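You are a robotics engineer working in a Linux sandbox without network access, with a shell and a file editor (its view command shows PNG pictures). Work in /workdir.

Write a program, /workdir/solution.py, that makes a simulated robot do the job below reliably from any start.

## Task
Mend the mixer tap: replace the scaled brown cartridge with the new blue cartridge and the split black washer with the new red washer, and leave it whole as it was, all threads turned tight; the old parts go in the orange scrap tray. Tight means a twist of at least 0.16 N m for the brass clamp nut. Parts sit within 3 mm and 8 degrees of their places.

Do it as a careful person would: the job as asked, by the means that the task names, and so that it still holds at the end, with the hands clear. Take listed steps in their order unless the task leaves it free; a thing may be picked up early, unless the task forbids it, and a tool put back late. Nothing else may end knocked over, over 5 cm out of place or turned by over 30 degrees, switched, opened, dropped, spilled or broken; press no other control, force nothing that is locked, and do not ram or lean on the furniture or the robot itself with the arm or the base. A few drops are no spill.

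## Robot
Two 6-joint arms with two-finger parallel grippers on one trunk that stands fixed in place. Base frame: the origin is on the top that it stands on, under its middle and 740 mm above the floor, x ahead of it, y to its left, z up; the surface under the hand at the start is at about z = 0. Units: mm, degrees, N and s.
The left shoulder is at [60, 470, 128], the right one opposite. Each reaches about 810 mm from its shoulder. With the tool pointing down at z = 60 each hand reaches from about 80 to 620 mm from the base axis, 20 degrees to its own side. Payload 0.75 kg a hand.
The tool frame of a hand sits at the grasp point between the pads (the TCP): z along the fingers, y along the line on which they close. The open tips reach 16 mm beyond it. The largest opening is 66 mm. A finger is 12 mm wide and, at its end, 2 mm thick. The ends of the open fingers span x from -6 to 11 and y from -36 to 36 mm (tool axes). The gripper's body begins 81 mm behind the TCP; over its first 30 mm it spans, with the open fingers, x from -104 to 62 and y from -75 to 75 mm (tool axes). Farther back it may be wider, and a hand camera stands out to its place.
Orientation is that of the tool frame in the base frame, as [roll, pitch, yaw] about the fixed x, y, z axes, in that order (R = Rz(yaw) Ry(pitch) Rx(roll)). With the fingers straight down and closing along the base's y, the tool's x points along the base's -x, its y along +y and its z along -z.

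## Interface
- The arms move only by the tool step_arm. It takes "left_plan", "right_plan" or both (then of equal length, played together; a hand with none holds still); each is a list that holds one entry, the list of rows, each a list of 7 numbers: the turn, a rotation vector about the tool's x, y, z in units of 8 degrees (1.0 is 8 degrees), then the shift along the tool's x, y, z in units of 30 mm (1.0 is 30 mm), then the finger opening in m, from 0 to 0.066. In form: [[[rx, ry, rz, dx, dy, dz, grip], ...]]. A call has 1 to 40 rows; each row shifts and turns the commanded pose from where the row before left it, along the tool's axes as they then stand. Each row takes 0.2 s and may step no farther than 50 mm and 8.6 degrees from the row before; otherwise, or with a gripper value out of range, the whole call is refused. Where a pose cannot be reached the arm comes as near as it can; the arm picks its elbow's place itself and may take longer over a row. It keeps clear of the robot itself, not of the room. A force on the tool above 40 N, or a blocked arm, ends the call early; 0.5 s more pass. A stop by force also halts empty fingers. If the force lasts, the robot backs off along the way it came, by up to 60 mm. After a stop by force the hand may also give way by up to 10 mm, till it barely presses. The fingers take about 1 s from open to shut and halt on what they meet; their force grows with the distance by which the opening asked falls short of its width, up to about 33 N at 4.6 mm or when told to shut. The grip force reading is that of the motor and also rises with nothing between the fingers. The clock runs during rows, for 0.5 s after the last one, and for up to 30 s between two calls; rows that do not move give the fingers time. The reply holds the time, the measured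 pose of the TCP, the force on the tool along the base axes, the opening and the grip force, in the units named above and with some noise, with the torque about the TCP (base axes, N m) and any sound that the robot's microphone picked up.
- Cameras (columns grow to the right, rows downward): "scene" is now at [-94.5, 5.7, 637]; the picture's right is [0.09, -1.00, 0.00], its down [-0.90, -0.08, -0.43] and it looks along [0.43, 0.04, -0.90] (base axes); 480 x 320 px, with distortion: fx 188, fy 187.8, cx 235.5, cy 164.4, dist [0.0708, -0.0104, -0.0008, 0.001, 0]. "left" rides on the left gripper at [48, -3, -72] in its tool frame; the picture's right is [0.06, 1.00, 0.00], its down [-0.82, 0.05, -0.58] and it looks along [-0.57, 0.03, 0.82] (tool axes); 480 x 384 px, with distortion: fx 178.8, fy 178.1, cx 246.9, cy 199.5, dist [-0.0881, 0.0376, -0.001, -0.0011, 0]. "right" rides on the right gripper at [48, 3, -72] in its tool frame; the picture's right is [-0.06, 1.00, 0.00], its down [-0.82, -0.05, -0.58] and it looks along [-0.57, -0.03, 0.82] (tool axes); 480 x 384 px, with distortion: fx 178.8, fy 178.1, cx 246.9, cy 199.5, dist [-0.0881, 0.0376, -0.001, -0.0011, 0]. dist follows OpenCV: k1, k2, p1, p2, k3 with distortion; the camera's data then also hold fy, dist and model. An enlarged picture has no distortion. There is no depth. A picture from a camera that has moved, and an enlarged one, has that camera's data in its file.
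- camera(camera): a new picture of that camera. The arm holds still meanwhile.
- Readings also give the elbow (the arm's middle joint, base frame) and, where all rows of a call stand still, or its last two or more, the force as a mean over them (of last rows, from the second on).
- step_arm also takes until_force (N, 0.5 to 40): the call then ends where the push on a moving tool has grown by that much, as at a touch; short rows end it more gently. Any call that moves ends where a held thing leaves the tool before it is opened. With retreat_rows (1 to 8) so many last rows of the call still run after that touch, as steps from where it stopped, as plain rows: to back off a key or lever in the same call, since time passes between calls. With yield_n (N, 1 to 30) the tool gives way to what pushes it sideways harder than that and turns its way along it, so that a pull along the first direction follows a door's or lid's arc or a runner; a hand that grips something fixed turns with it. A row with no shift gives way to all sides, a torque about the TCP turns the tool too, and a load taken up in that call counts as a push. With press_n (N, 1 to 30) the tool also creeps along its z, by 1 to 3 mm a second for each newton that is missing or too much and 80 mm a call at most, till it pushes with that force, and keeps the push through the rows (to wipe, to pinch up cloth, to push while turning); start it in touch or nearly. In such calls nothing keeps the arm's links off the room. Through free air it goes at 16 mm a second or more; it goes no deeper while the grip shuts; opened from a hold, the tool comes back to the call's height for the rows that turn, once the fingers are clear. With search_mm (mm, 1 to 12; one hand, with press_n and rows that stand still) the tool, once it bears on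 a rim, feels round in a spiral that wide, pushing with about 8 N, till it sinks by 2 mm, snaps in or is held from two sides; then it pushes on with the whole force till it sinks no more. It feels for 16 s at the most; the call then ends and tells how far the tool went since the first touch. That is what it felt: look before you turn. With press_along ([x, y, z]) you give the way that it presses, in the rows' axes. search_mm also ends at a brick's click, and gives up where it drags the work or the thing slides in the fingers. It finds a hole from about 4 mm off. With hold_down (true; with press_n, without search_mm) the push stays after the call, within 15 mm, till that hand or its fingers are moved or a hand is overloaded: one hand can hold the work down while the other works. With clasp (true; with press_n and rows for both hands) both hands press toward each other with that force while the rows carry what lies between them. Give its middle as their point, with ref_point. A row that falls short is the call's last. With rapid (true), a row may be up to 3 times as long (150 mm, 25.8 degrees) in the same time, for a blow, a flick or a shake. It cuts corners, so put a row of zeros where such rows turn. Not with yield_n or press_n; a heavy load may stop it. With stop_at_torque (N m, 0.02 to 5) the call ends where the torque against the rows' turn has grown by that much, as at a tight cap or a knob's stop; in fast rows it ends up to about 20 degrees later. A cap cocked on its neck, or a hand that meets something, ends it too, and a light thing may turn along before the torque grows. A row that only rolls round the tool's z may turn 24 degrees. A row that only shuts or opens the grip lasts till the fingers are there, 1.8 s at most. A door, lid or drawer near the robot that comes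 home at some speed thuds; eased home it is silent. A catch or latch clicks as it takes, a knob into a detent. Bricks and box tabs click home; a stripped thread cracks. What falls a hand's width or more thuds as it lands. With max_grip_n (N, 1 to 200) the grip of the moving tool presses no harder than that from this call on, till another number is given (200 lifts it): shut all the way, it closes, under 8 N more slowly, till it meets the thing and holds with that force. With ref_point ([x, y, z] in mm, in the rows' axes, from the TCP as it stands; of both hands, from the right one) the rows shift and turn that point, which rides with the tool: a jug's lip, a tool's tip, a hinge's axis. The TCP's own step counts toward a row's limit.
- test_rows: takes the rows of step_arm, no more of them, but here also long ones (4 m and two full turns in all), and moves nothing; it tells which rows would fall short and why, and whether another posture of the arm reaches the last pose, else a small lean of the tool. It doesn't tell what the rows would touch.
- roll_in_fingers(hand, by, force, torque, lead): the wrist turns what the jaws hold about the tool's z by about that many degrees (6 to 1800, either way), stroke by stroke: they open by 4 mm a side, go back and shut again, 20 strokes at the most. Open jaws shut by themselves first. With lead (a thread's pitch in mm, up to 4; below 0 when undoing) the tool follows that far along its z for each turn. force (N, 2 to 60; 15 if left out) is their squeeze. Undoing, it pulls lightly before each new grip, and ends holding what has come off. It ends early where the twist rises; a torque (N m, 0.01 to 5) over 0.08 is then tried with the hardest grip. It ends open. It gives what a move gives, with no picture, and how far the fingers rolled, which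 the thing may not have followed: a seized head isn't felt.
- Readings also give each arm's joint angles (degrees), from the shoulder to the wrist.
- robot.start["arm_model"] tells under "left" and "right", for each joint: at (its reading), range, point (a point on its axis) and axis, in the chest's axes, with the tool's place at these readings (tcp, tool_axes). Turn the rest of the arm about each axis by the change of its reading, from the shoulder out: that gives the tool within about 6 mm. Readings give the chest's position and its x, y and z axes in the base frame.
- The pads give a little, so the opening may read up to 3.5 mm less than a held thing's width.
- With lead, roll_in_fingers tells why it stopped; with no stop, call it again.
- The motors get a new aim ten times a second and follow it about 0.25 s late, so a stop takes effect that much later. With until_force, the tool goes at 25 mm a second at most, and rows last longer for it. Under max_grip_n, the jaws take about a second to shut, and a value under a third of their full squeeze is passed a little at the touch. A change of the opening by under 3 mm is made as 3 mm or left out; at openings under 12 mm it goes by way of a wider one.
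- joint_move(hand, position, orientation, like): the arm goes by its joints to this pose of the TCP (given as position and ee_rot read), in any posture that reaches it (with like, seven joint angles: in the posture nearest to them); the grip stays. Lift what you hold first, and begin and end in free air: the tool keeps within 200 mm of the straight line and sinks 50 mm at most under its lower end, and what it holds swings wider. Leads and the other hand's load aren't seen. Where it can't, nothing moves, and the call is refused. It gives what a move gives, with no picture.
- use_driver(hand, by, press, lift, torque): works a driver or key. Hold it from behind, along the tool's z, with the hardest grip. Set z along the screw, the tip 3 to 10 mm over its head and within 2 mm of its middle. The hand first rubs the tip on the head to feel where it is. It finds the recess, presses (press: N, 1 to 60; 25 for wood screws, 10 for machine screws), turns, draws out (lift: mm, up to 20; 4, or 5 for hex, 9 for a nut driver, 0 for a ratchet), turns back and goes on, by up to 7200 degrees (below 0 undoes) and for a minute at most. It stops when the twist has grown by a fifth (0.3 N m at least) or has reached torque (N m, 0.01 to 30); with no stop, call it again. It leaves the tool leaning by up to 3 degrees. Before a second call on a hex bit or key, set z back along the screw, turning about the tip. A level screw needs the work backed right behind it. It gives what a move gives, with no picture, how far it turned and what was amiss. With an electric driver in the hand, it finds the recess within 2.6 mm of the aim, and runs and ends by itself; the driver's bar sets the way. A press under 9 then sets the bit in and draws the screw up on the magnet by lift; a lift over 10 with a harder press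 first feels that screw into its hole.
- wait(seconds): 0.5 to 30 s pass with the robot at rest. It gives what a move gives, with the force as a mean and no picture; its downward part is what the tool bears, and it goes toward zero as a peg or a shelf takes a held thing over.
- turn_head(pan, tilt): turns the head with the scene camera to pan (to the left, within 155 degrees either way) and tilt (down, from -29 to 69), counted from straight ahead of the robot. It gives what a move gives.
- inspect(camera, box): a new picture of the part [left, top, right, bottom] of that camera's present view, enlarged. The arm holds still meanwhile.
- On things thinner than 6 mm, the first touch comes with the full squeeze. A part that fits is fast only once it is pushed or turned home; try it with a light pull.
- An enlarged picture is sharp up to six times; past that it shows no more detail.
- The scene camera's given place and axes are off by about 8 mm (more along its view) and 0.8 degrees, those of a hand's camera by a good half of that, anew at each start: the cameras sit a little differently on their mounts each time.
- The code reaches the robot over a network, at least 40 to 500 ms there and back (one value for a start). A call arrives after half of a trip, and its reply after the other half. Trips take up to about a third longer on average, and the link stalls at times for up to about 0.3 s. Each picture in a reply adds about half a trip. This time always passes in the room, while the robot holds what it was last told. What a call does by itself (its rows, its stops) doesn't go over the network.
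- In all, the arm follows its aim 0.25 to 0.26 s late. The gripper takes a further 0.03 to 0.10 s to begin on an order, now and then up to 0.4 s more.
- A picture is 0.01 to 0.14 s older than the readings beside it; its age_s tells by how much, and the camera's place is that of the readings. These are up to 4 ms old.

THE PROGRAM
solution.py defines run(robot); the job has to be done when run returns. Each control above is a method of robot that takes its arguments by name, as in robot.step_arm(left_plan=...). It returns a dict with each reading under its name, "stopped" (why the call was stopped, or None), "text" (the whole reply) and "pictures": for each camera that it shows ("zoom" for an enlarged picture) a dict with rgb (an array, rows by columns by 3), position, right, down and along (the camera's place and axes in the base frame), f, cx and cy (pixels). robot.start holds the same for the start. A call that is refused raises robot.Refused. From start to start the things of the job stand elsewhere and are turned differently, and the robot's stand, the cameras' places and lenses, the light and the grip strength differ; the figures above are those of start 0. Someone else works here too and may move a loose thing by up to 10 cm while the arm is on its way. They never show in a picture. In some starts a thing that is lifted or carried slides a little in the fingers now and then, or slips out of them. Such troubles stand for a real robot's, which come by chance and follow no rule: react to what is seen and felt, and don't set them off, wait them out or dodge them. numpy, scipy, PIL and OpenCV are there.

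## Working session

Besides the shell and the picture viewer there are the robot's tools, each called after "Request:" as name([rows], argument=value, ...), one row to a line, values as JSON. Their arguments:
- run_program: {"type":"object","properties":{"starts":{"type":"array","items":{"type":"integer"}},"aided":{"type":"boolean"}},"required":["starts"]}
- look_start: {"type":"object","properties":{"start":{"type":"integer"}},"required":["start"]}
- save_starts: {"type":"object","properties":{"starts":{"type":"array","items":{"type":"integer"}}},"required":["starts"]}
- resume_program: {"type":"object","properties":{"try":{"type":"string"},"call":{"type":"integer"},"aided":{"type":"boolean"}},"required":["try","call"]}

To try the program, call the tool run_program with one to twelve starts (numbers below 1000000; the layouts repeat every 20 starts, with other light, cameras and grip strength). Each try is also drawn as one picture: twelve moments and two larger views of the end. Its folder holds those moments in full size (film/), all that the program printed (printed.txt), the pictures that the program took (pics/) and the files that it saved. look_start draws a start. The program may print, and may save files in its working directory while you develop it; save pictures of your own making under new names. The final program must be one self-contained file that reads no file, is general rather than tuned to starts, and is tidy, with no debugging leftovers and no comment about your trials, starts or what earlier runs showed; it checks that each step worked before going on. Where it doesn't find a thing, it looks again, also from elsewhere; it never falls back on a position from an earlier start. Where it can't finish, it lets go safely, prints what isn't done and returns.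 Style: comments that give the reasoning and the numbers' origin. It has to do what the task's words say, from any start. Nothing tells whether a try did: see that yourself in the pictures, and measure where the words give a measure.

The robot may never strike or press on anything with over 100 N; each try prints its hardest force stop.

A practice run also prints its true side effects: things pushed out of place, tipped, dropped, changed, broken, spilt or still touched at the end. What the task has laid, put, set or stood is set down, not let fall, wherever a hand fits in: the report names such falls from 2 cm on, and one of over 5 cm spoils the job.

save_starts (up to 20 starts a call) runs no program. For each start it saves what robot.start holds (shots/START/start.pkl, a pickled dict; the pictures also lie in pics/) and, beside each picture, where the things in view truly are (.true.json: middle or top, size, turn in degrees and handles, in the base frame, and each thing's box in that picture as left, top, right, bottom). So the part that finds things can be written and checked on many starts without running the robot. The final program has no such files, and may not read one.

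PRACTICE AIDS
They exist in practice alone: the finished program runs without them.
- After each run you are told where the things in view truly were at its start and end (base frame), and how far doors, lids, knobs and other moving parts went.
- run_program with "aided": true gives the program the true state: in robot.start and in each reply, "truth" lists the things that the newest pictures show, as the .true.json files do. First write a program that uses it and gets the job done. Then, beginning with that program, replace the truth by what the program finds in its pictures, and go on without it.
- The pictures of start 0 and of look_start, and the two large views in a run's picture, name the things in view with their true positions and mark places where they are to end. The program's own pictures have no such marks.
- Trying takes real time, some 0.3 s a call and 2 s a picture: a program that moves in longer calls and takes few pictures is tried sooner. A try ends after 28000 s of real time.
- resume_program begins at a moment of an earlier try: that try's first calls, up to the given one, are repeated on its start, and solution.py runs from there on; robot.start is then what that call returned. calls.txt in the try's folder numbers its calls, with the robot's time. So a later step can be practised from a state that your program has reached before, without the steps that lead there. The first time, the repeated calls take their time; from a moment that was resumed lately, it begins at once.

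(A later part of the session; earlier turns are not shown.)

```bash
cd /workdir && ls && cat mk.sh && wc -l s?_*.py dev.py && cat s1_arm.py
```

```text
__pycache__
a2.py
b1.py
b2.py
b3.py
body.py
dev.py
devlog.py
dims.py
dv.py
ed.py
final.py
lg.sh
lib1.py
mk.sh
mont.py
off.py
old
ov.py
pics
pre.py
runs
s1_arm.py
s2_view.py
s3_parts.py
s4_room.py
s5_bench.py
s6_job.py
sh.py
shots
sl.sh
solution.py
start0
t1.py
t2.py
tr.sh
#!/bin/bash
cd /workdir; cat s1_arm.py s2_view.py s3_parts.py s4_room.py s5_bench.py s6_job.py > final.py
if [ "$1" = final ]; then cp final.py solution.py; else cat final.py dev.py > solution.py; fi
python3 -m py_compile solution.py && python3 -m pyflakes final.py 2>/dev/null; true
  272 s1_arm.py
  305 s2_view.py
  120 s3_parts.py
   82 s4_room.py
  480 s5_bench.py
  377 s6_job.py
  103 dev.py
 1739 total
import cv2
import numpy as np
from scipy.ndimage import map_coordinates
from scipy.optimize import least_squares
from scipy.spatial import cKDTree
from scipy.spatial.transform import Rotation

# Lengths are in mm, angles in degrees, forces in N and torques in N m throughout.
UP = np.array([0.0, 0.0, 1.0])
FINGERS_DOWN = np.diag([-1.0, 1.0, -1.0])
TIP = 16.0                                    # the fingertips reach this far beyond the TCP
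PAD_X = 3.2                                   # the middle of the fingertips along the tool's x
WIDE = 66.0                                   # largest opening
CRUISE = 205.0                                # at this height of the TCP a held part clears the tap
FIRM = 200                                    # this limit on the grip force lifts it


class Trouble(Exception):
    """A step did not work."""


class Unclear(Trouble):
    """The picture does not show how a part lies in the fingers."""


def turn(vector):
    return Rotation.from_rotvec(vector, degrees=True).as_matrix()


def angles(matrix):
    return Rotation.from_matrix(matrix).as_rotvec(degrees=True)


def spin(yaw):
    return turn(UP * yaw)


def upright(yaw):
    """Tool axes with the fingers straight down, turned by yaw about the vertical."""
    return spin(yaw) @ FINGERS_DOWN


def heading(matrix):
    return np.degrees(np.arctan2(matrix[1, 0] - matrix[0, 1], matrix[0, 0] + matrix[1, 1]))


def wrap(angle):
    return (angle + 180.0) % 360.0 - 180.0


def at_height(point, z):
    return np.array([point[0], point[1], z], float)


# ---------------------------------------------------------------------------------------------
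# The arms
# ---------------------------------------------------------------------------------------------

class Arm:
    """One arm, steered in joint space so that its friction and softness can be allowed for.

    Places are kept as the motors read them, which is repeatable to about 0.5 mm. The axes of the
    hand are corrected by `skew` (offsets of the three wrist joints) and the camera's seat on the
    hand by `eye_R` and `eye_p`; all are measured with the hand camera before the work begins.
    """

    JOINTS = [0, 1, 3, 4, 5, 6]               # the readings list a seventh joint that never moves
    PLAY = np.array([0.2, 0.78, 0.28, 0.17, 0.22, 0.25])   # by which friction makes a joint trail
    STIFFNESS = np.array([43.0, 265.0, 227.0, 10.0, 37.0, 10.0])   # of the joints, N m per radian
    NEAR_ENOUGH = np.array([0.03, 0.03, 0.04, 0.1, 0.1, 0.15])     # about 0.3 mm at the fingertips
    HAND = 200.0                              # from the wrist to the TCP
    STRETCH = 597.0                           # shoulder to wrist; the arm is straight at 606
    # The joints' ranges less a margin; the wrist also stays bent, as it locks up when straight.
    LEAST, MOST = np.array([[-168, -98, 8, -100, 15, -168], [168, 65, 172, 100, 120, 168]])

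    def __init__(self, robot, side):
        self.robot, self.side = robot, side
        start = robot.start
        model, chest = start["arm_model"][side], np.array(start["chest position"])
        self.model_q = np.array(model["at"])[self.JOINTS]
        self.points = np.array(model["point"])[self.JOINTS] + chest
        self.axes = np.array(model["axis"])[self.JOINTS]
        self.axes /= np.linalg.norm(self.axes, axis=1)[:, None]
        self.model_p = np.array(model["tcp"]) + chest
        self.model_R = Rotation.from_matrix(np.array(model["tool_axes"]).T).as_matrix()
        self.shoulder = self.points[1]
        self.way = self.axes[0][2]            # the left arm counts its turns the other way round
        self.skew = np.zeros(6)
        self.snapped = False                  # set when a push fit is heard to snap home
        self.read(start)
        self.aim = self.q.copy()              # the joint command, as far as it can be known
        self.grip, self.squeeze = WIDE, FIRM
        self.holding = None
        self.lens = start["pictures"][side]
        self.lens_R = self.read_R.T @ camera_axes(self.lens)
        self.lens_p = np.array([47.4, -2.7 * np.sign(self.shoulder[1]), -71.3])
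        # Pictures and readings place the hand up to 1 mm apart, always the same way.
        self.lens_shift = np.array(self.lens["position"]) - self.read_R @ self.lens_p - self.p
        self.eye_R, self.eye_p = self.lens_R, self.lens_p

    def chain(self, q):
        """TCP, tool axes and Jacobian (per degree) at the joint readings q."""
        R, shift, axes, points = np.eye(3), np.zeros(3), [], []
        for step, axis, point in zip(turn(self.axes * (q - self.model_q)[:, None]),
                                     self.axes, self.points):
            axes.append(R @ axis)
            points.append(R @ point + shift)
            shift = shift + R @ (point - step @ point)
            R = R @ step
        p, axes = R @ self.model_p + shift, np.array(axes)
        return p, R @ self.model_R, np.r_[np.radians(np.cross(axes, p - np.array(points))).T, axes.T]

    def joints_for(self, p, R, q, skew):
        for _ in range(40):
            here, _, jacobian = self.chain(q)
            error = np.r_[p - here, angles(R @ self.chain(q + skew)[1].T)]
            if np.abs(error).max() < 0.005:
                break
            step = np.linalg.solve(jacobian, error)
            q = q + step * min(1.0, 15.0 / np.abs(step).max())
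        return np.r_[q[:5], wrap(q[5])]

    def note_pose(self, p, read_R, rough_q):
        self.p, self.read_R = p, read_R
        self.q = self.joints_for(p, read_R, rough_q, 0.0)
        self.R = self.chain(self.q + self.skew)[1]
        self.pose = Pose(p, self.R)
        self.yaw = heading(self.R @ FINGERS_DOWN)

    def read(self, reply):
        side = self.side
        self.note_pose(np.array(reply[side + "_position"], float),
                       Rotation.from_euler("xyz", reply[side + "_ee_rot"], degrees=True).as_matrix(),
                       np.array(reply[side + "_joint angles"], float)[self.JOINTS])
        self.force = np.array(reply[side + "_force"], float)
        self.twist = reply[side + "_moment"][2]
        self.opening = reply[side + "_opening"]
        self.stopped = reply["stopped"]
        self.snapped |= any("snap" in line for line in reply["text"].splitlines() if "heard" in line)

    def overreach(self, p, R=FINGERS_DOWN):
        """By how much the wrist would have to lie too far from the shoulder (below 0: in reach)."""
        axis = (self.read_R @ self.R.T @ R)[:, 2]
        return np.linalg.norm(p - self.HAND * axis - self.shoulder) - self.STRETCH

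    def in_reach(self, p, R):
        """R, leant away from the shoulder by as little as it takes to reach p."""
        across = np.cross(p - self.shoulder, UP)
        step = turn(0.25 * across / np.linalg.norm(across))
        for _ in range(160):
            if self.overreach(p, R) <= 0:
                return R
            R = step @ R
        raise Trouble("a place is out of the %s arm's reach" % self.side)

    def reaches(self, p, R):
        """Whether the joints get the hand there, and to the cruising height above it.

        At full stretch short moves end up to 5 mm off, which is too much just over the table.
        """
        if self.overreach(p, R) > (0 if p[2] > 80 else -10):
            return False
        bearing = np.degrees(np.arctan2(p[1] - self.shoulder[1], p[0] - self.shoulder[0]))
        q = np.array([bearing * self.way, 20, 80, 0, 70, (bearing - heading(R @ FINGERS_DOWN)) * self.way])
        for place in (p, at_height(p, CRUISE)):
            q = self.joints_for(place, self.in_reach(place, R), q, self.skew)
            if (q < self.LEAST).any() or (q > self.MOST).any():
                return False
        return True

    def send(self, rows, **options):
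        """Plays rows; a stop leaves the command where the arm has got to."""
        while rows:
            self.read(self.robot.step_arm(**{self.side + "_plan": [rows[:40]]}, **options))
            rows = rows[40:]
            if self.stopped:
                self.aim = self.q.copy()
                if "left the tool" in self.stopped:               # time for the fingers to shut
                    self.read({**self.robot.wait(seconds=1.5), "stopped": self.stopped})
                break
        if self.holding and self.opening < self.holding.least_width:
            part, self.holding = self.holding, None
            part.pose, part.sure, part.on_tap = Pose(at_height(self.p, 0)), False, False
            raise Trouble("the %s slipped out of the fingers" % part.name)

    def rows_to(self, q, pace):
        """Rows along the straight line from the present command to the joint command q."""
        (p, R, _), (end, end_R, _) = self.chain(self.aim), self.chain(q)
        # The hand turns the way that the last joint's range allows, which may be the long way.
        rough = (q[0] - self.aim[0] - q[5] + self.aim[5]) * self.way
        swing = rough + wrap(heading(end_R @ R.T) - rough)
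        lean, first = angles(spin(-swing) @ end_R @ R.T), R
        count = int(max(np.linalg.norm(end - p) / pace, (abs(swing) + np.linalg.norm(lean)) / 8)) + 1
        rows = []
        for k in range(1, count + 1):
            next_R = spin(swing * k / count) @ turn(lean * k / count) @ first
            rows.append([*(angles(R.T @ next_R) / 8), *(R.T @ (end - p) / count / 30),
                         self.grip / 1000])
            R = next_R
        return [[float(value) for value in row] for row in rows]

    def still(self, count):
        return [[0.0] * 6 + [self.grip / 1000]] * count

    def move(self, p, yaw=None, pace=30.0, push=None, dare=0.85):
        """One straight move, pace mm a row. yaw is a heading or a full set of tool axes.

        Each joint that has to turn is commanded further by its play. With push (the hand touches
        something) it is also commanded further by what that downward force bends it, so that the
        hand presses straight and does not tip.
        """
        p = np.array(p, float)
        yaw = self.R if yaw is None else yaw
        R = self.in_reach(p, upright(yaw) if np.ndim(yaw) == 0 else yaw)
        before = self.q
        seed = np.r_[before[:5], before[5] + wrap(self.yaw - heading(R @ FINGERS_DOWN)) * self.way]
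        goal = self.joints_for(p, R, seed, self.skew)
        jacobian = self.chain(goal)[2]
        lag = np.clip(self.aim - before, -self.PLAY, self.PLAY)
        rate = np.linalg.solve(jacobian, np.r_[p - self.p, angles(R @ self.R.T)])
        rate[5] = goal[5] - before[5]
        way = np.sign(rate)
        needed = np.maximum(np.abs(goal - before), np.abs(rate)) > self.NEAR_ENOUGH
        aim = np.where(needed, goal + way * np.maximum(way * lag, dare * self.PLAY), before + lag)
        if push:
            aim = aim - np.degrees(np.degrees(jacobian[2]) / 1000 * push / self.STIFFNESS)
        rows = self.rows_to(aim, pace) + self.still(0 if push is None else 1)
        self.aim = aim
        self.send(rows)
        if push is None:
            if self.stopped:
                raise Trouble("the %s arm was stopped on its way" % self.side)
            # In free air whatever exceeds the play is sag, so the believed command drops it.
            gone = self.q - before
            sliding = (np.abs(gone) > 0.4 * self.PLAY) & (gone * way > 0)
            self.aim = self.q + np.where(sliding, way * self.PLAY,
                                         np.clip(aim - self.q, -self.PLAY, self.PLAY))

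    def settle(self, p, yaw=None, within=0.6, pace=30.0):
        """Moves until the hand is that near p sideways; the height may be off 2.5 times as much."""
        yaw = self.R if yaw is None else yaw
        R = self.in_reach(p, upright(yaw) if np.ndim(yaw) == 0 else yaw)
        for attempt in range(10):
            off = np.abs((self.p - p) * [1, 1, 0.4]).max()
            if off < within and np.abs(angles(R @ self.R.T)).max() < 0.3 + within / 3:
                return
            self.move(p, R, pace, dare=0.85 if attempt == 0 else 0.55)

    def line_up(self, p, R):
        """Comes down onto p by short moves, so that no joint has to turn back to go on down."""
        for _ in range(3):
            self.settle(p + UP * 9, R, 0.8)
            for height in (4, 0):
                self.move(p + UP * height, R, pace=4)
            if np.hypot(*(self.p - p)[:2]) < 0.7:
                return

    def fingers(self, opening, force=None):
        """Opens or shuts. The command first comes back to where the hand is, or it would creep on."""
        rows = self.rows_to(self.q, 10.0)
        self.aim, self.grip, self.squeeze = self.q.copy(), opening, force or self.squeeze
        self.send(rows + self.still(2), max_grip_n=self.squeeze)

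    def look(self, points=None):
        """An enlarged picture of these points, or the camera's whole view."""
        box = frame(self.lens, self.R @ self.eye_R, self.p + self.R @ self.eye_p, points)
        picture = self.robot.inspect(camera=self.side, box=box)["pictures"]["zoom"]
        read_R = camera_axes(picture) @ self.lens_R.T   # the picture tells where the hand is by now
        self.note_pose(np.array(picture["position"]) - read_R @ self.lens_p - self.lens_shift, read_R, self.q)
        return View(picture, self.R @ self.eye_R, self.p + self.R @ self.eye_p, self)
```

```bash
cd /workdir && cat s2_view.py s3_parts.py
```

```text
# ---------------------------------------------------------------------------------------------
# Seeing: outlines of known shapes are fitted to the edges in a picture
# ---------------------------------------------------------------------------------------------

def camera_axes(picture):
    axes = np.array([picture["right"], picture["down"], picture["along"]], float).T
    return Rotation.from_matrix(axes).as_matrix()


def frame(lens, R, p, points):
    """The box of a camera's view that holds the points, in that view's proportions."""
    height, width = lens["rgb"].shape[:2]
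    if points is None:
        return [0, 0, width, height]
    local = (np.asarray(points, float) - p) @ R
    flat = local[:, :2] / np.maximum(local[:, 2:], 10.0)
    r2 = np.minimum((flat ** 2).sum(1, keepdims=True), 2.0)
    flat = flat * (1 + lens["dist"][0] * r2 + lens["dist"][1] * r2 ** 2)
    size = np.array([width, height], float)
    pixels = np.clip(flat * lens["f"] + [lens["cx"], lens["cy"]], 0, size)
    part = size * np.clip((np.ptp(pixels, axis=0) / size).max(), 1 / 6, 1)   # sharp up to 6 times
    corner = np.clip((pixels.min(0) + pixels.max(0) - part) / 2, 0, size - part)
    return [int(value) for value in np.r_[corner, corner + part]]


def block(centre, half, low, high):
    return np.array([[centre[0] + x, centre[1] + y, z]
                     for x in (-half, half) for y in (-half, half) for z in (low, high)])


# Weights of red, green and blue that make a colour stand out from grey.
TINTS = {"red": (1.0, -1.0, 0.0), "blue": (-1.0, 0.0, 1.0), "brass": (0.5, 0.5, -1.0),
         "orange": (1.0, 0.0, -1.0)}


class View:
    """An enlarged picture (these have no distortion) with its camera's axes R and place p."""

    def __init__(self, picture, R, p, arm=None):
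        self.rgb = picture["rgb"].astype(np.float32)
        self.f, self.centre = picture["f"], np.array([picture["cx"], picture["cy"]])
        self.R, self.p = R, p
        self.size = np.array(self.rgb.shape[1::-1])
        self.hand = None if arm is None else (arm.p, arm.R, arm.opening, arm.q)
        self.layers = {}

    def project(self, points):
        local = (points - self.p) @ self.R
        return self.centre + self.f * local[..., :2] / np.maximum(local[..., 2:], 1.0)

    def rays(self, pixels):
        flat = (np.atleast_2d(pixels) - self.centre) / self.f
        return np.c_[flat, np.ones(len(flat))] @ self.R.T

    def on_level(self, pixels, z):
        rays = self.rays(pixels)
        return self.p + rays * ((z - self.p[2]) / rays[:, 2:])

    def scale(self, point):
        """Pixels per mm at a point."""
        return self.f / max((point - self.p) @ self.R[:, 2], 10.0)

    def layer(self, tint, blur=1.0):
        """How much of a tint each pixel has, whatever the light; grey is 0.

        "light", "dark" and "any" (an edge of either sense) go by the logarithm of the brightness,
        and "rough" by how much that varies nearby, which sets chrome off from the table.
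        """
        if (tint, blur) not in self.layers:
            rgb = cv2.GaussianBlur(self.rgb, (0, 0), 0.8)
            if tint in TINTS:
                # Most of any picture is grey table or steel, which gives the colour of the light.
                cast = np.median((rgb / (rgb.mean(2, keepdims=True) + 1)).reshape(-1, 3)[::7], 0)
                cast = np.clip(cast, 0.8, 1.2)
                rgb = np.minimum(rgb / cast, 255 / cast.max())     # a white glint stays white
                value = rgb @ np.float32(TINTS[tint]) / (rgb.mean(2) * 2 + 25)
            else:
                value = np.log(rgb.mean(2) + 15) * (-0.6 if tint == "dark" else 0.6)
            if tint == "rough":
                value = cv2.GaussianBlur(value, (0, 0), 1.0)
                value = cv2.morphologyEx(value, cv2.MORPH_GRADIENT, np.ones((5, 5)))
                value = cv2.morphologyEx(value, cv2.MORPH_CLOSE, np.ones((15, 15)))
            self.layers[tint, blur] = cv2.GaussianBlur(value.astype(np.float32), (0, 0), blur)
        return self.layers[tint, blur]

    def sample(self, layer, pixels):
        return map_coordinates(layer, [pixels[..., 1], pixels[..., 0]], order=1, mode="nearest")

    def shows(self, points):
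        """Which points lie in the picture and not behind a finger."""
        pixels = self.project(points)
        seen = ((pixels > 3) & (pixels < self.size - 4)).all(1)
        if self.hand is not None:
            p, R, opening, _ = self.hand
            along = np.linspace(0, 1, 60)[:, None, None]
            x, y, z = np.moveaxis((points + along * (self.p - points) - p) @ R, -1, 0)
            back, out = TIP + 2 - z, np.abs(y) - opening / 2
            # A finger is a wedge that widens backwards from its tip.
            seen &= ~((back > 0) & (np.abs(x - PAD_X) < 7 + 0.4 * back)
                      & (out > 0.8) & (out < 5 + 0.6 * back)).any(0)
        return seen

    def blobs(self, tint, level, least):
        """(middle, area, pixels) of each patch of a tint that has at least so many pixels."""
        layer = self.layer(tint, 0.5)
        count, labels, stats, middles = cv2.connectedComponentsWithStats(
            (layer > np.median(layer) + level).astype(np.uint8))
        return [(middles[k], stats[k, 4], np.argwhere(labels == k)[:, ::-1])
                for k in range(1, count) if stats[k, 4] >= least]


def oval(radius, stretch=(1, 1), middle=(0, 0)):
    """Corners of a circle, about 1 mm apart; a radius below 0 runs the other way, for a bore."""
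    turns = np.linspace(0, 2 * np.pi, max(48, int(6 * abs(radius))), False) * np.sign(radius)
    return np.c_[np.cos(turns), np.sin(turns), 0 * turns] * [*stretch, 1] * abs(radius) + [*middle, 0]


def oblong(half_x, half_y, count):
    corners = np.array([[1, -1, 0], [1, 1, 0], [-1, 1, 0], [-1, -1, 0]]) * [half_x, half_y, 0]
    return np.concatenate([np.linspace(a, b, count, False)
                           for a, b in zip(corners, np.roll(corners, -1, 0))])


class Shape:
    """The edges of a thing in its own frame: origin under its axis, x to its front, z up.

    walls: (ring, low, high, tint, crease). The rims and flanks that bound the tint are used, and
        where crease names a tint also the fold between the top and the wall that is in view.
    lines: (from, to, outward, tint).
    solids: (bore radius, radius, low, high), whatever may hide an edge.
    """

    def __init__(self, walls=(), lines=(), solids=(), spacing=1.2):
        self.walls, self.lines, self.solids, self.spacing = walls, lines, solids, spacing

    def outline(self, eye):
        """Points, tangents, outward directions and tints of the edges that are seen from eye."""
        found = []

        def add(points, tangents, outward, tint):
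            found.append((points, np.broadcast_to(tangents, points.shape),
                          np.broadcast_to(outward, points.shape), np.full(len(points), tint, "U6")))

        def line(a, b, outward, tint):
            a, b = np.array(a, float), np.array(b, float)
            count = max(3, int(np.linalg.norm(b - a) / self.spacing))
            add(a + ((np.arange(count) + 0.5) / count)[:, None] * (b - a), b - a, outward, tint)

        for ring, low, high, tint, crease in self.walls:
            along = np.roll(ring, -1, 0) - ring
            rim, out = ring + along / 2, np.cross(along, UP)
            facing = ((eye - rim) * out).sum(1) > 0
            for z, face in ((high, 1), (low, -1))[:1 + (high > low)]:
                end_on = (eye[2] - z) * face > 0
                bounds, folds = facing != end_on, facing & end_on
                outward = out / np.linalg.norm(out, axis=1)[:, None] + UP * face
                add(rim[bounds] + UP * z, along[bounds], outward[bounds], tint)
                if crease:
                    add(rim[folds] + UP * z, along[folds], out[folds], crease)
            if high > low:
                for k in np.flatnonzero(facing != np.roll(facing, 1)):
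                    line(ring[k] + UP * low, ring[k] + UP * high, out[k] + out[k - 1], tint)
        for a, b, outward, tint in self.lines:
            line(a, b, np.array(outward, float), tint)
        points, tangents, outward, tints = (np.concatenate(part) for part in zip(*found))
        sight = (eye - points) / np.linalg.norm(eye - points, axis=1)[:, None]
        path = points + np.arange(1.0, 130.0, 1.0)[:, None, None] * sight
        across, height = np.hypot(path[..., 0], path[..., 1]), path[..., 2]
        seen = np.ones(len(points), bool)
        for bore, radius, low, high in self.solids:
            seen &= ~((across >= bore + 0.3 * (bore > 0)) & (across < radius - 0.3)
                      & (height > low + 0.3) & (height < high - 0.3)).any(0)
        return points[seen], tangents[seen], outward[seen], tints[seen]


class Pose:
    """Where a thing is. match is the share of its outline that was found there."""

    def __init__(self, p, R=None, match=0.0):
        self.p, self.R, self.match = np.array(p, float), np.eye(3) if R is None else R, match

    def __call__(self, points):
        return self.p + np.asarray(points, float) @ self.R.T

    def __matmul__(self, inner):
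        return Pose(self(inner.p), self.R @ inner.R, inner.match)

    def sees(self, other):
        """The other pose in this one's frame."""
        return Pose((other.p - self.p) @ self.R, self.R.T @ other.R, other.match)

    def raised(self, z):
        return Pose(self.p + UP * z, self.R, self.match)

    def swung(self, vector, point):
        """Turned by a rotation vector about a point."""
        return Pose(point + turn(vector) @ (self.p - point), turn(vector) @ self.R)

    def plumb(self, z):
        """The upright pose whose axis meets this one's at the height z."""
        return Pose(self([0, 0, z]) - UP * z, spin(self.yaw), self.match)

    @property
    def yaw(self):
        return heading(self.R)

    @property
    def tilt(self):
        return np.degrees(np.arccos(np.clip(self.R[2, 2], -1, 1)))


def visible_edges(view, shape, pose):
    """A shape's edge points (in its own frame), with pixels, outward normals and tints."""
    points, tangents, outward, tints = shape.outline((view.p - pose.p) @ pose.R)
    pixels = view.project(pose(points))
    along = view.project(pose(points + 0.01 * tangents)) - pixels
    normals = along[:, ::-1] * [1, -1] / (np.linalg.norm(along, axis=1)[:, None] + 1e-12)
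    normals *= np.sign(((view.project(pose(points + 0.01 * outward)) - pixels) * normals).sum(1))[:, None]
    seen = view.shows(pose(points))
    return points[seen], pixels[seen], normals[seen], tints[seen]


def contrast(view, pixels, normals, tints, blur, gap):
    """How much the tint falls outwards across each edge point; pixels is (..., points, 2)."""
    result = np.zeros(pixels.shape[:-1], np.float32)
    for tint in set(tints):
        own, layer = tints == tint, view.layer(tint, blur)
        here, step = pixels[..., own, :], normals[own] * gap
        fall = view.sample(layer, here - step) - view.sample(layer, here + step)
        result[..., own] = np.abs(fall) if tint == "any" else fall
    return result


def variants(pose, yaws=(0,), heights=(0,)):
    """The pose turned about its own axis, and shifted along it."""
    return [Pose(pose([0, 0, z]), pose.R @ spin(yaw)) for yaw in yaws for z in heights]


def search(view, shape, guesses, reach, doubts=0.0):
    """The pose within reach of a guess, sideways, at which the outline stands out best."""
    scale = view.scale(guesses[0].p)
    step = max(1.2 / scale, reach * np.clip(len(guesses) / 400, 1 / 22, 1 / 4))   # bounds the work
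    grid = np.arange(-int(reach / step), int(reach / step) + 1) * step
    shifts = np.array([[x, y, 0] for x in grid for y in grid if np.hypot(x, y) <= reach])
    blur = round(max(1.0, 0.6 * step * scale), 1)
    best = Pose(guesses[0].p, guesses[0].R, -1.0)
    for guess, doubt in zip(guesses, np.broadcast_to(doubts, len(guesses))):
        points, _, normals, tints = visible_edges(view, shape, guess)
        if len(points) < 10:
            continue
        some = slice(None, None, len(points) // 130 + 1)
        pixels = view.project(guess(points[some]) + shifts[:, None])
        fall = contrast(view, pixels, normals[some], tints[some], blur, blur)
        score = (np.sign(fall) * np.sqrt(np.minimum(np.abs(fall) / 0.12, 1))).mean(1)
        if score.max() - doubt > best.match:
            best = Pose(guess.p + shifts[score.argmax()], guess.R, score.max() - doubt)
    return best


def fit(view, shape, pose, shift, tilt, yaw=0.01, about=None, start=None, reaches=(2.5, 1.2, 0.6, 0.5)):
    """Draws the outline from start (or pose) onto the nearest edges, looking less far each round.

    shift, tilt and yaw say how far pose is expected to be off, in the frame `about`. A seventh
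    unknown is by how many pixels the blur of the picture makes a tinted thing look larger.
    """
    spread = np.r_[np.broadcast_to(shift, 3), np.broadcast_to(tilt, 2), yaw, 0.7]
    middle = pose(shape.outline((view.p - pose.p) @ pose.R)[0].mean(0))
    about, scale = about or Pose(middle), view.scale(middle)

    def moved(change):
        swung = pose.swung(about.R @ (change * spread)[3:6], about.p)
        return Pose(swung.p + about.R @ (change * spread)[:3], swung.R)

    change, match = np.zeros(7), 0.0
    if start is not None:
        change[3:6] = angles(start.R @ pose.R.T) @ about.R / spread[3:6]
        change[:3] = (start.p - moved(change).p) @ about.R / spread[:3]
    for reach in reaches:
        points, pixels, normals, tints = visible_edges(view, shape, moved(change))
        span = max(reach * scale, 2.0)
        steps = np.arange(-span - 0.5, span + 0.75, 0.5)
        fall = contrast(view, pixels + steps[:, None, None] * normals, normals, tints, 0.6, 1.2)
        peak = np.clip((fall * (1 - 0.4 * (steps[:, None] / span) ** 2)).argmax(0), 1, len(steps) - 2)
        before, top, after = (fall[peak + k, np.arange(len(points))] for k in (-1, 0, 1))
        offset = steps[peak] + np.clip(0.25 * (before - after)
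                                       / np.minimum(before - 2 * top + after, -1e-6), -1, 1)
        clear = (top > 0.02) & (np.abs(offset) < span)
        if clear.sum() < 10:
            return Pose(pose.p, pose.R)
        edge, weight = (pixels + offset[:, None] * normals)[clear], np.minimum(top[clear] / 0.08, 1)
        soft, bloat = max(0.7, span / 4), spread[6] * (tints[clear] != "any")

        def misfit(trial):
            return ((view.project(moved(trial)(points[clear])) - edge) * normals[clear]).sum(1) + trial[6] * bloat

        def cost(trial):
            off = misfit(trial)
            return np.r_[np.sign(off) * soft * np.sqrt(weight * np.log1p((off / soft) ** 2)), 2 * trial]

        change = least_squares(cost, change, method="lm", xtol=1e-4, ftol=1e-4).x
        match = (np.abs(misfit(change)) < max(1.0, 0.3 * scale)).sum() / len(points)
    result = moved(change)
    result.match = match
    return result

# ---------------------------------------------------------------------------------------------
# The things of the job
# ---------------------------------------------------------------------------------------------

def finger_shape():
    """The open fingertips as the hand camera sees them, in the tool frame."""
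    lines = []
    for side in (-1, 1):
        y = side * WIDE / 2
        lines += [((7.3, y, TIP), (-0.5, y, TIP), (0, -side, 0), "dark"),
                  ((-2.2, y + side * 0.2, 14), (-14.6, y + side * 3.6, -20), (-1, -side, 0), "dark"),
                  ((8.7, y + side * 2.9, 14), (12.7, y + side * 11.5, -6), (1, 0, 0), "dark")]
    return Shape(lines=lines, spacing=0.7)


def washer_shape(tint, opening=WIDE):
    """A ring that the fingers squash grows a quarter as much the other way."""
    squash = max(0.0, 1 - (opening + 0.4) / 32)
    walls = [(oval(radius, (1 + squash / 4, 1 - squash)), 0.7, 7.1, tint, None) for radius in (16, -10.1)]
    return Shape(walls, solids=[(10.1 * (1 + squash / 4), 16 * (1 - squash), 0.7, 7.1)])


def cartridge_shape(body, bare=0.0):
    """A cartridge with a body of this tint that is covered up to the height bare."""
    walls = [(oblong(3.8, 3.8, 8), 66.4, 81.6, "brass", "brass"),
             (oval(9.45), 50.3 if bare < 50 else 65.4, 65.4, "any", None)]
    if bare < 50:
        walls.append((oval(14.75), bare, 50, body, None))
    return Shape(walls, solids=[(0, 14.75, 0, 50), (0, 9.45, 50, 65.6), (0, 4.1, 65, 82)])


def cap_shape(radius, bore, height, tint, crease):
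    """The nut or the shroud: open below, with a hole for the cartridge's neck above."""
    return Shape([(oval(radius), 0, height - 0.55, tint, crease), (oval(bore), 0, 0.1, "any", None),
                  (oval(10.2), height, height, "any", "any")], solids=[(0, radius, 0, height - 0.55)])


FINGERS = finger_shape()
# The chrome handle has no sure edges but those of its two dots; blue is to the left of its front.
DOT_X, DOT_Y = 7.4, 4.0
HANDLE = Shape([(oval(2.42, middle=(DOT_X, DOT_Y)), 21, 21, "blue", "blue"),
                (oval(2.42, middle=(DOT_X, -DOT_Y)), 21, 21, "red", "red")])
STEM = Shape([(oblong(3.8, 3.8, 8), 81.6, 81.6, "brass", "brass")])
# The pale arrow over the cartridge's rib and the root of that rib, which stand out from the blue.
MARK = Shape(lines=[((15, 2.6 * y, 44.5), (15, 0, 32.5), (0, -y, 0), "blue") for y in (-1, 1)]
             + [((15, -y, z), (15, y, z), (0, 0, -1), "blue") for y, z in ((2.4, 44.8), (2.8, 31))],
             solids=[(0, 15, 0, 50)], spacing=0.7)
# The threaded neck of the tap, in the tap's frame.
NECK = Shape([(oval(18.1), 97.5, 97.5, "brass", None)], solids=[])
TRAY = Shape([(oblong(75, 55, 40), 24, 24, "orange", None)])
# The leaflet stands as a tent; its frame lies at the middle of its front foot.
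LEAFLET = Shape(lines=[((0, -210, 0), (0, 210, 0), (1, 0, 0), "light")]
                + [((0, 210 * y, 0), (-55, 210 * y, 150), (0, y, 0), "light") for y in (-1, 1)], spacing=5)


class Part:
    """A loose thing: its size, the height of its foot in the tap and how it is gripped.

    tips is how far above its foot the fingertips take it, and twists by how much the camera's side
    of the hand may be turned from its front (None if it is round). cue is what gives it away from
    afar: a tint, how much of it, at what height, and the least and largest area in mm2. It counts
    as seen where the share `enough` of its outline is found.
    """

    def __init__(self, name, shape, radius, height, seat, tips, cue, squeeze=FIRM, twists=None,
                 enough=0.4, lever=0):
        self.name, self.shape, self.radius, self.height, self.seat = name, shape, radius, height, seat
        self.tips, self.cue, self.squeeze, self.twists, self.enough = tips, cue, squeeze, twists, enough
        # The pads give by up to 3.5 mm, and rubber by a quarter of its width.
        self.least_width = 2 * radius - 6 if squeeze == FIRM else 1.2 * radius
        self.middle = UP * min(height / 2, 40)
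        self.cloud = np.concatenate([pillar(radius, height)] + [slab(radius, lever, 12, height)] * (lever > 0))
        self.pose = None                      # where it is on the table or in the tray
        self.held = None                      # its pose in the tool frame
        self.seated = None                    # its pose in the whole tap
        self.on_tap = False
        self.sure = True                      # False when it may have moved or fallen over

    def postures(self, place):
        """Guesses at how it rests there after a fall: upright, on its side or on its head."""
        p = at_height(place.p, 0)
        sides = [spin(yaw) @ turn([0, 90, 0]) for yaw in range(0, 360, 10)]
        groups = [[Pose(p, spin(place.yaw))], [Pose(p + UP * self.radius - R @ self.middle, R) for R in sides]]
        if 30 < self.height < 50:
            groups.append([Pose(p + UP * self.height, turn([180, 0, 0]))])
        return groups


def pillar(radius, height):
    ring = oval(radius)[::6]
    return np.concatenate([ring + UP * z for z in np.linspace(0, height, int(height / 10) + 2)])


def slab(start, end, half, height):
    """Points on the top of a box, and half way up its sides."""
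    x, y = (np.linspace(a, b, int((b - a) / 10) + 2) for a, b in ((start, end), (-half, half)))
    return np.array([[a, b, z] for a in x for b in y for z in (height / 2, height)])


def dot_pairs(view, z):
    """Pixels of each blue dot that has a red one beside it, if they lie on the level z."""
    area = (2.4 * view.scale(view.on_level(view.size / 2, z)[0])) ** 2
    blue, red = ([middle for middle, size, _ in view.blobs(tint, level, 0.4 * area) if size < 9 * area]
                 for tint, level in (("blue", 0.08), ("red", 0.12)))
    return [np.array([a, b]) for a in blue for b in red
            if 6 < np.linalg.norm(np.diff(view.on_level([a, b], z), axis=0)) < 10.5]


def squared_up(view, pose):
    """A cartridge's pose, turned by up to 45 degrees to agree with the square top of its stem."""
    stem = search(view, STEM, variants(pose, range(-42, 45, 6)), 2.0)
    return Pose(pose.p, fit(view, STEM, stem, 1, 0.01, 5, pose, reaches=(0.8, 0.5, 0.5)).R, pose.match)


def under_dots(blue, red, depth):
    """The pose of a handle, or of the tap, whose origin is that far under these dots."""
    R = spin(np.degrees(np.arctan2(red[0] - blue[0], blue[1] - red[1])))
    return Pose((blue + red) / 2 - R @ [DOT_X, 0, depth], R)
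```

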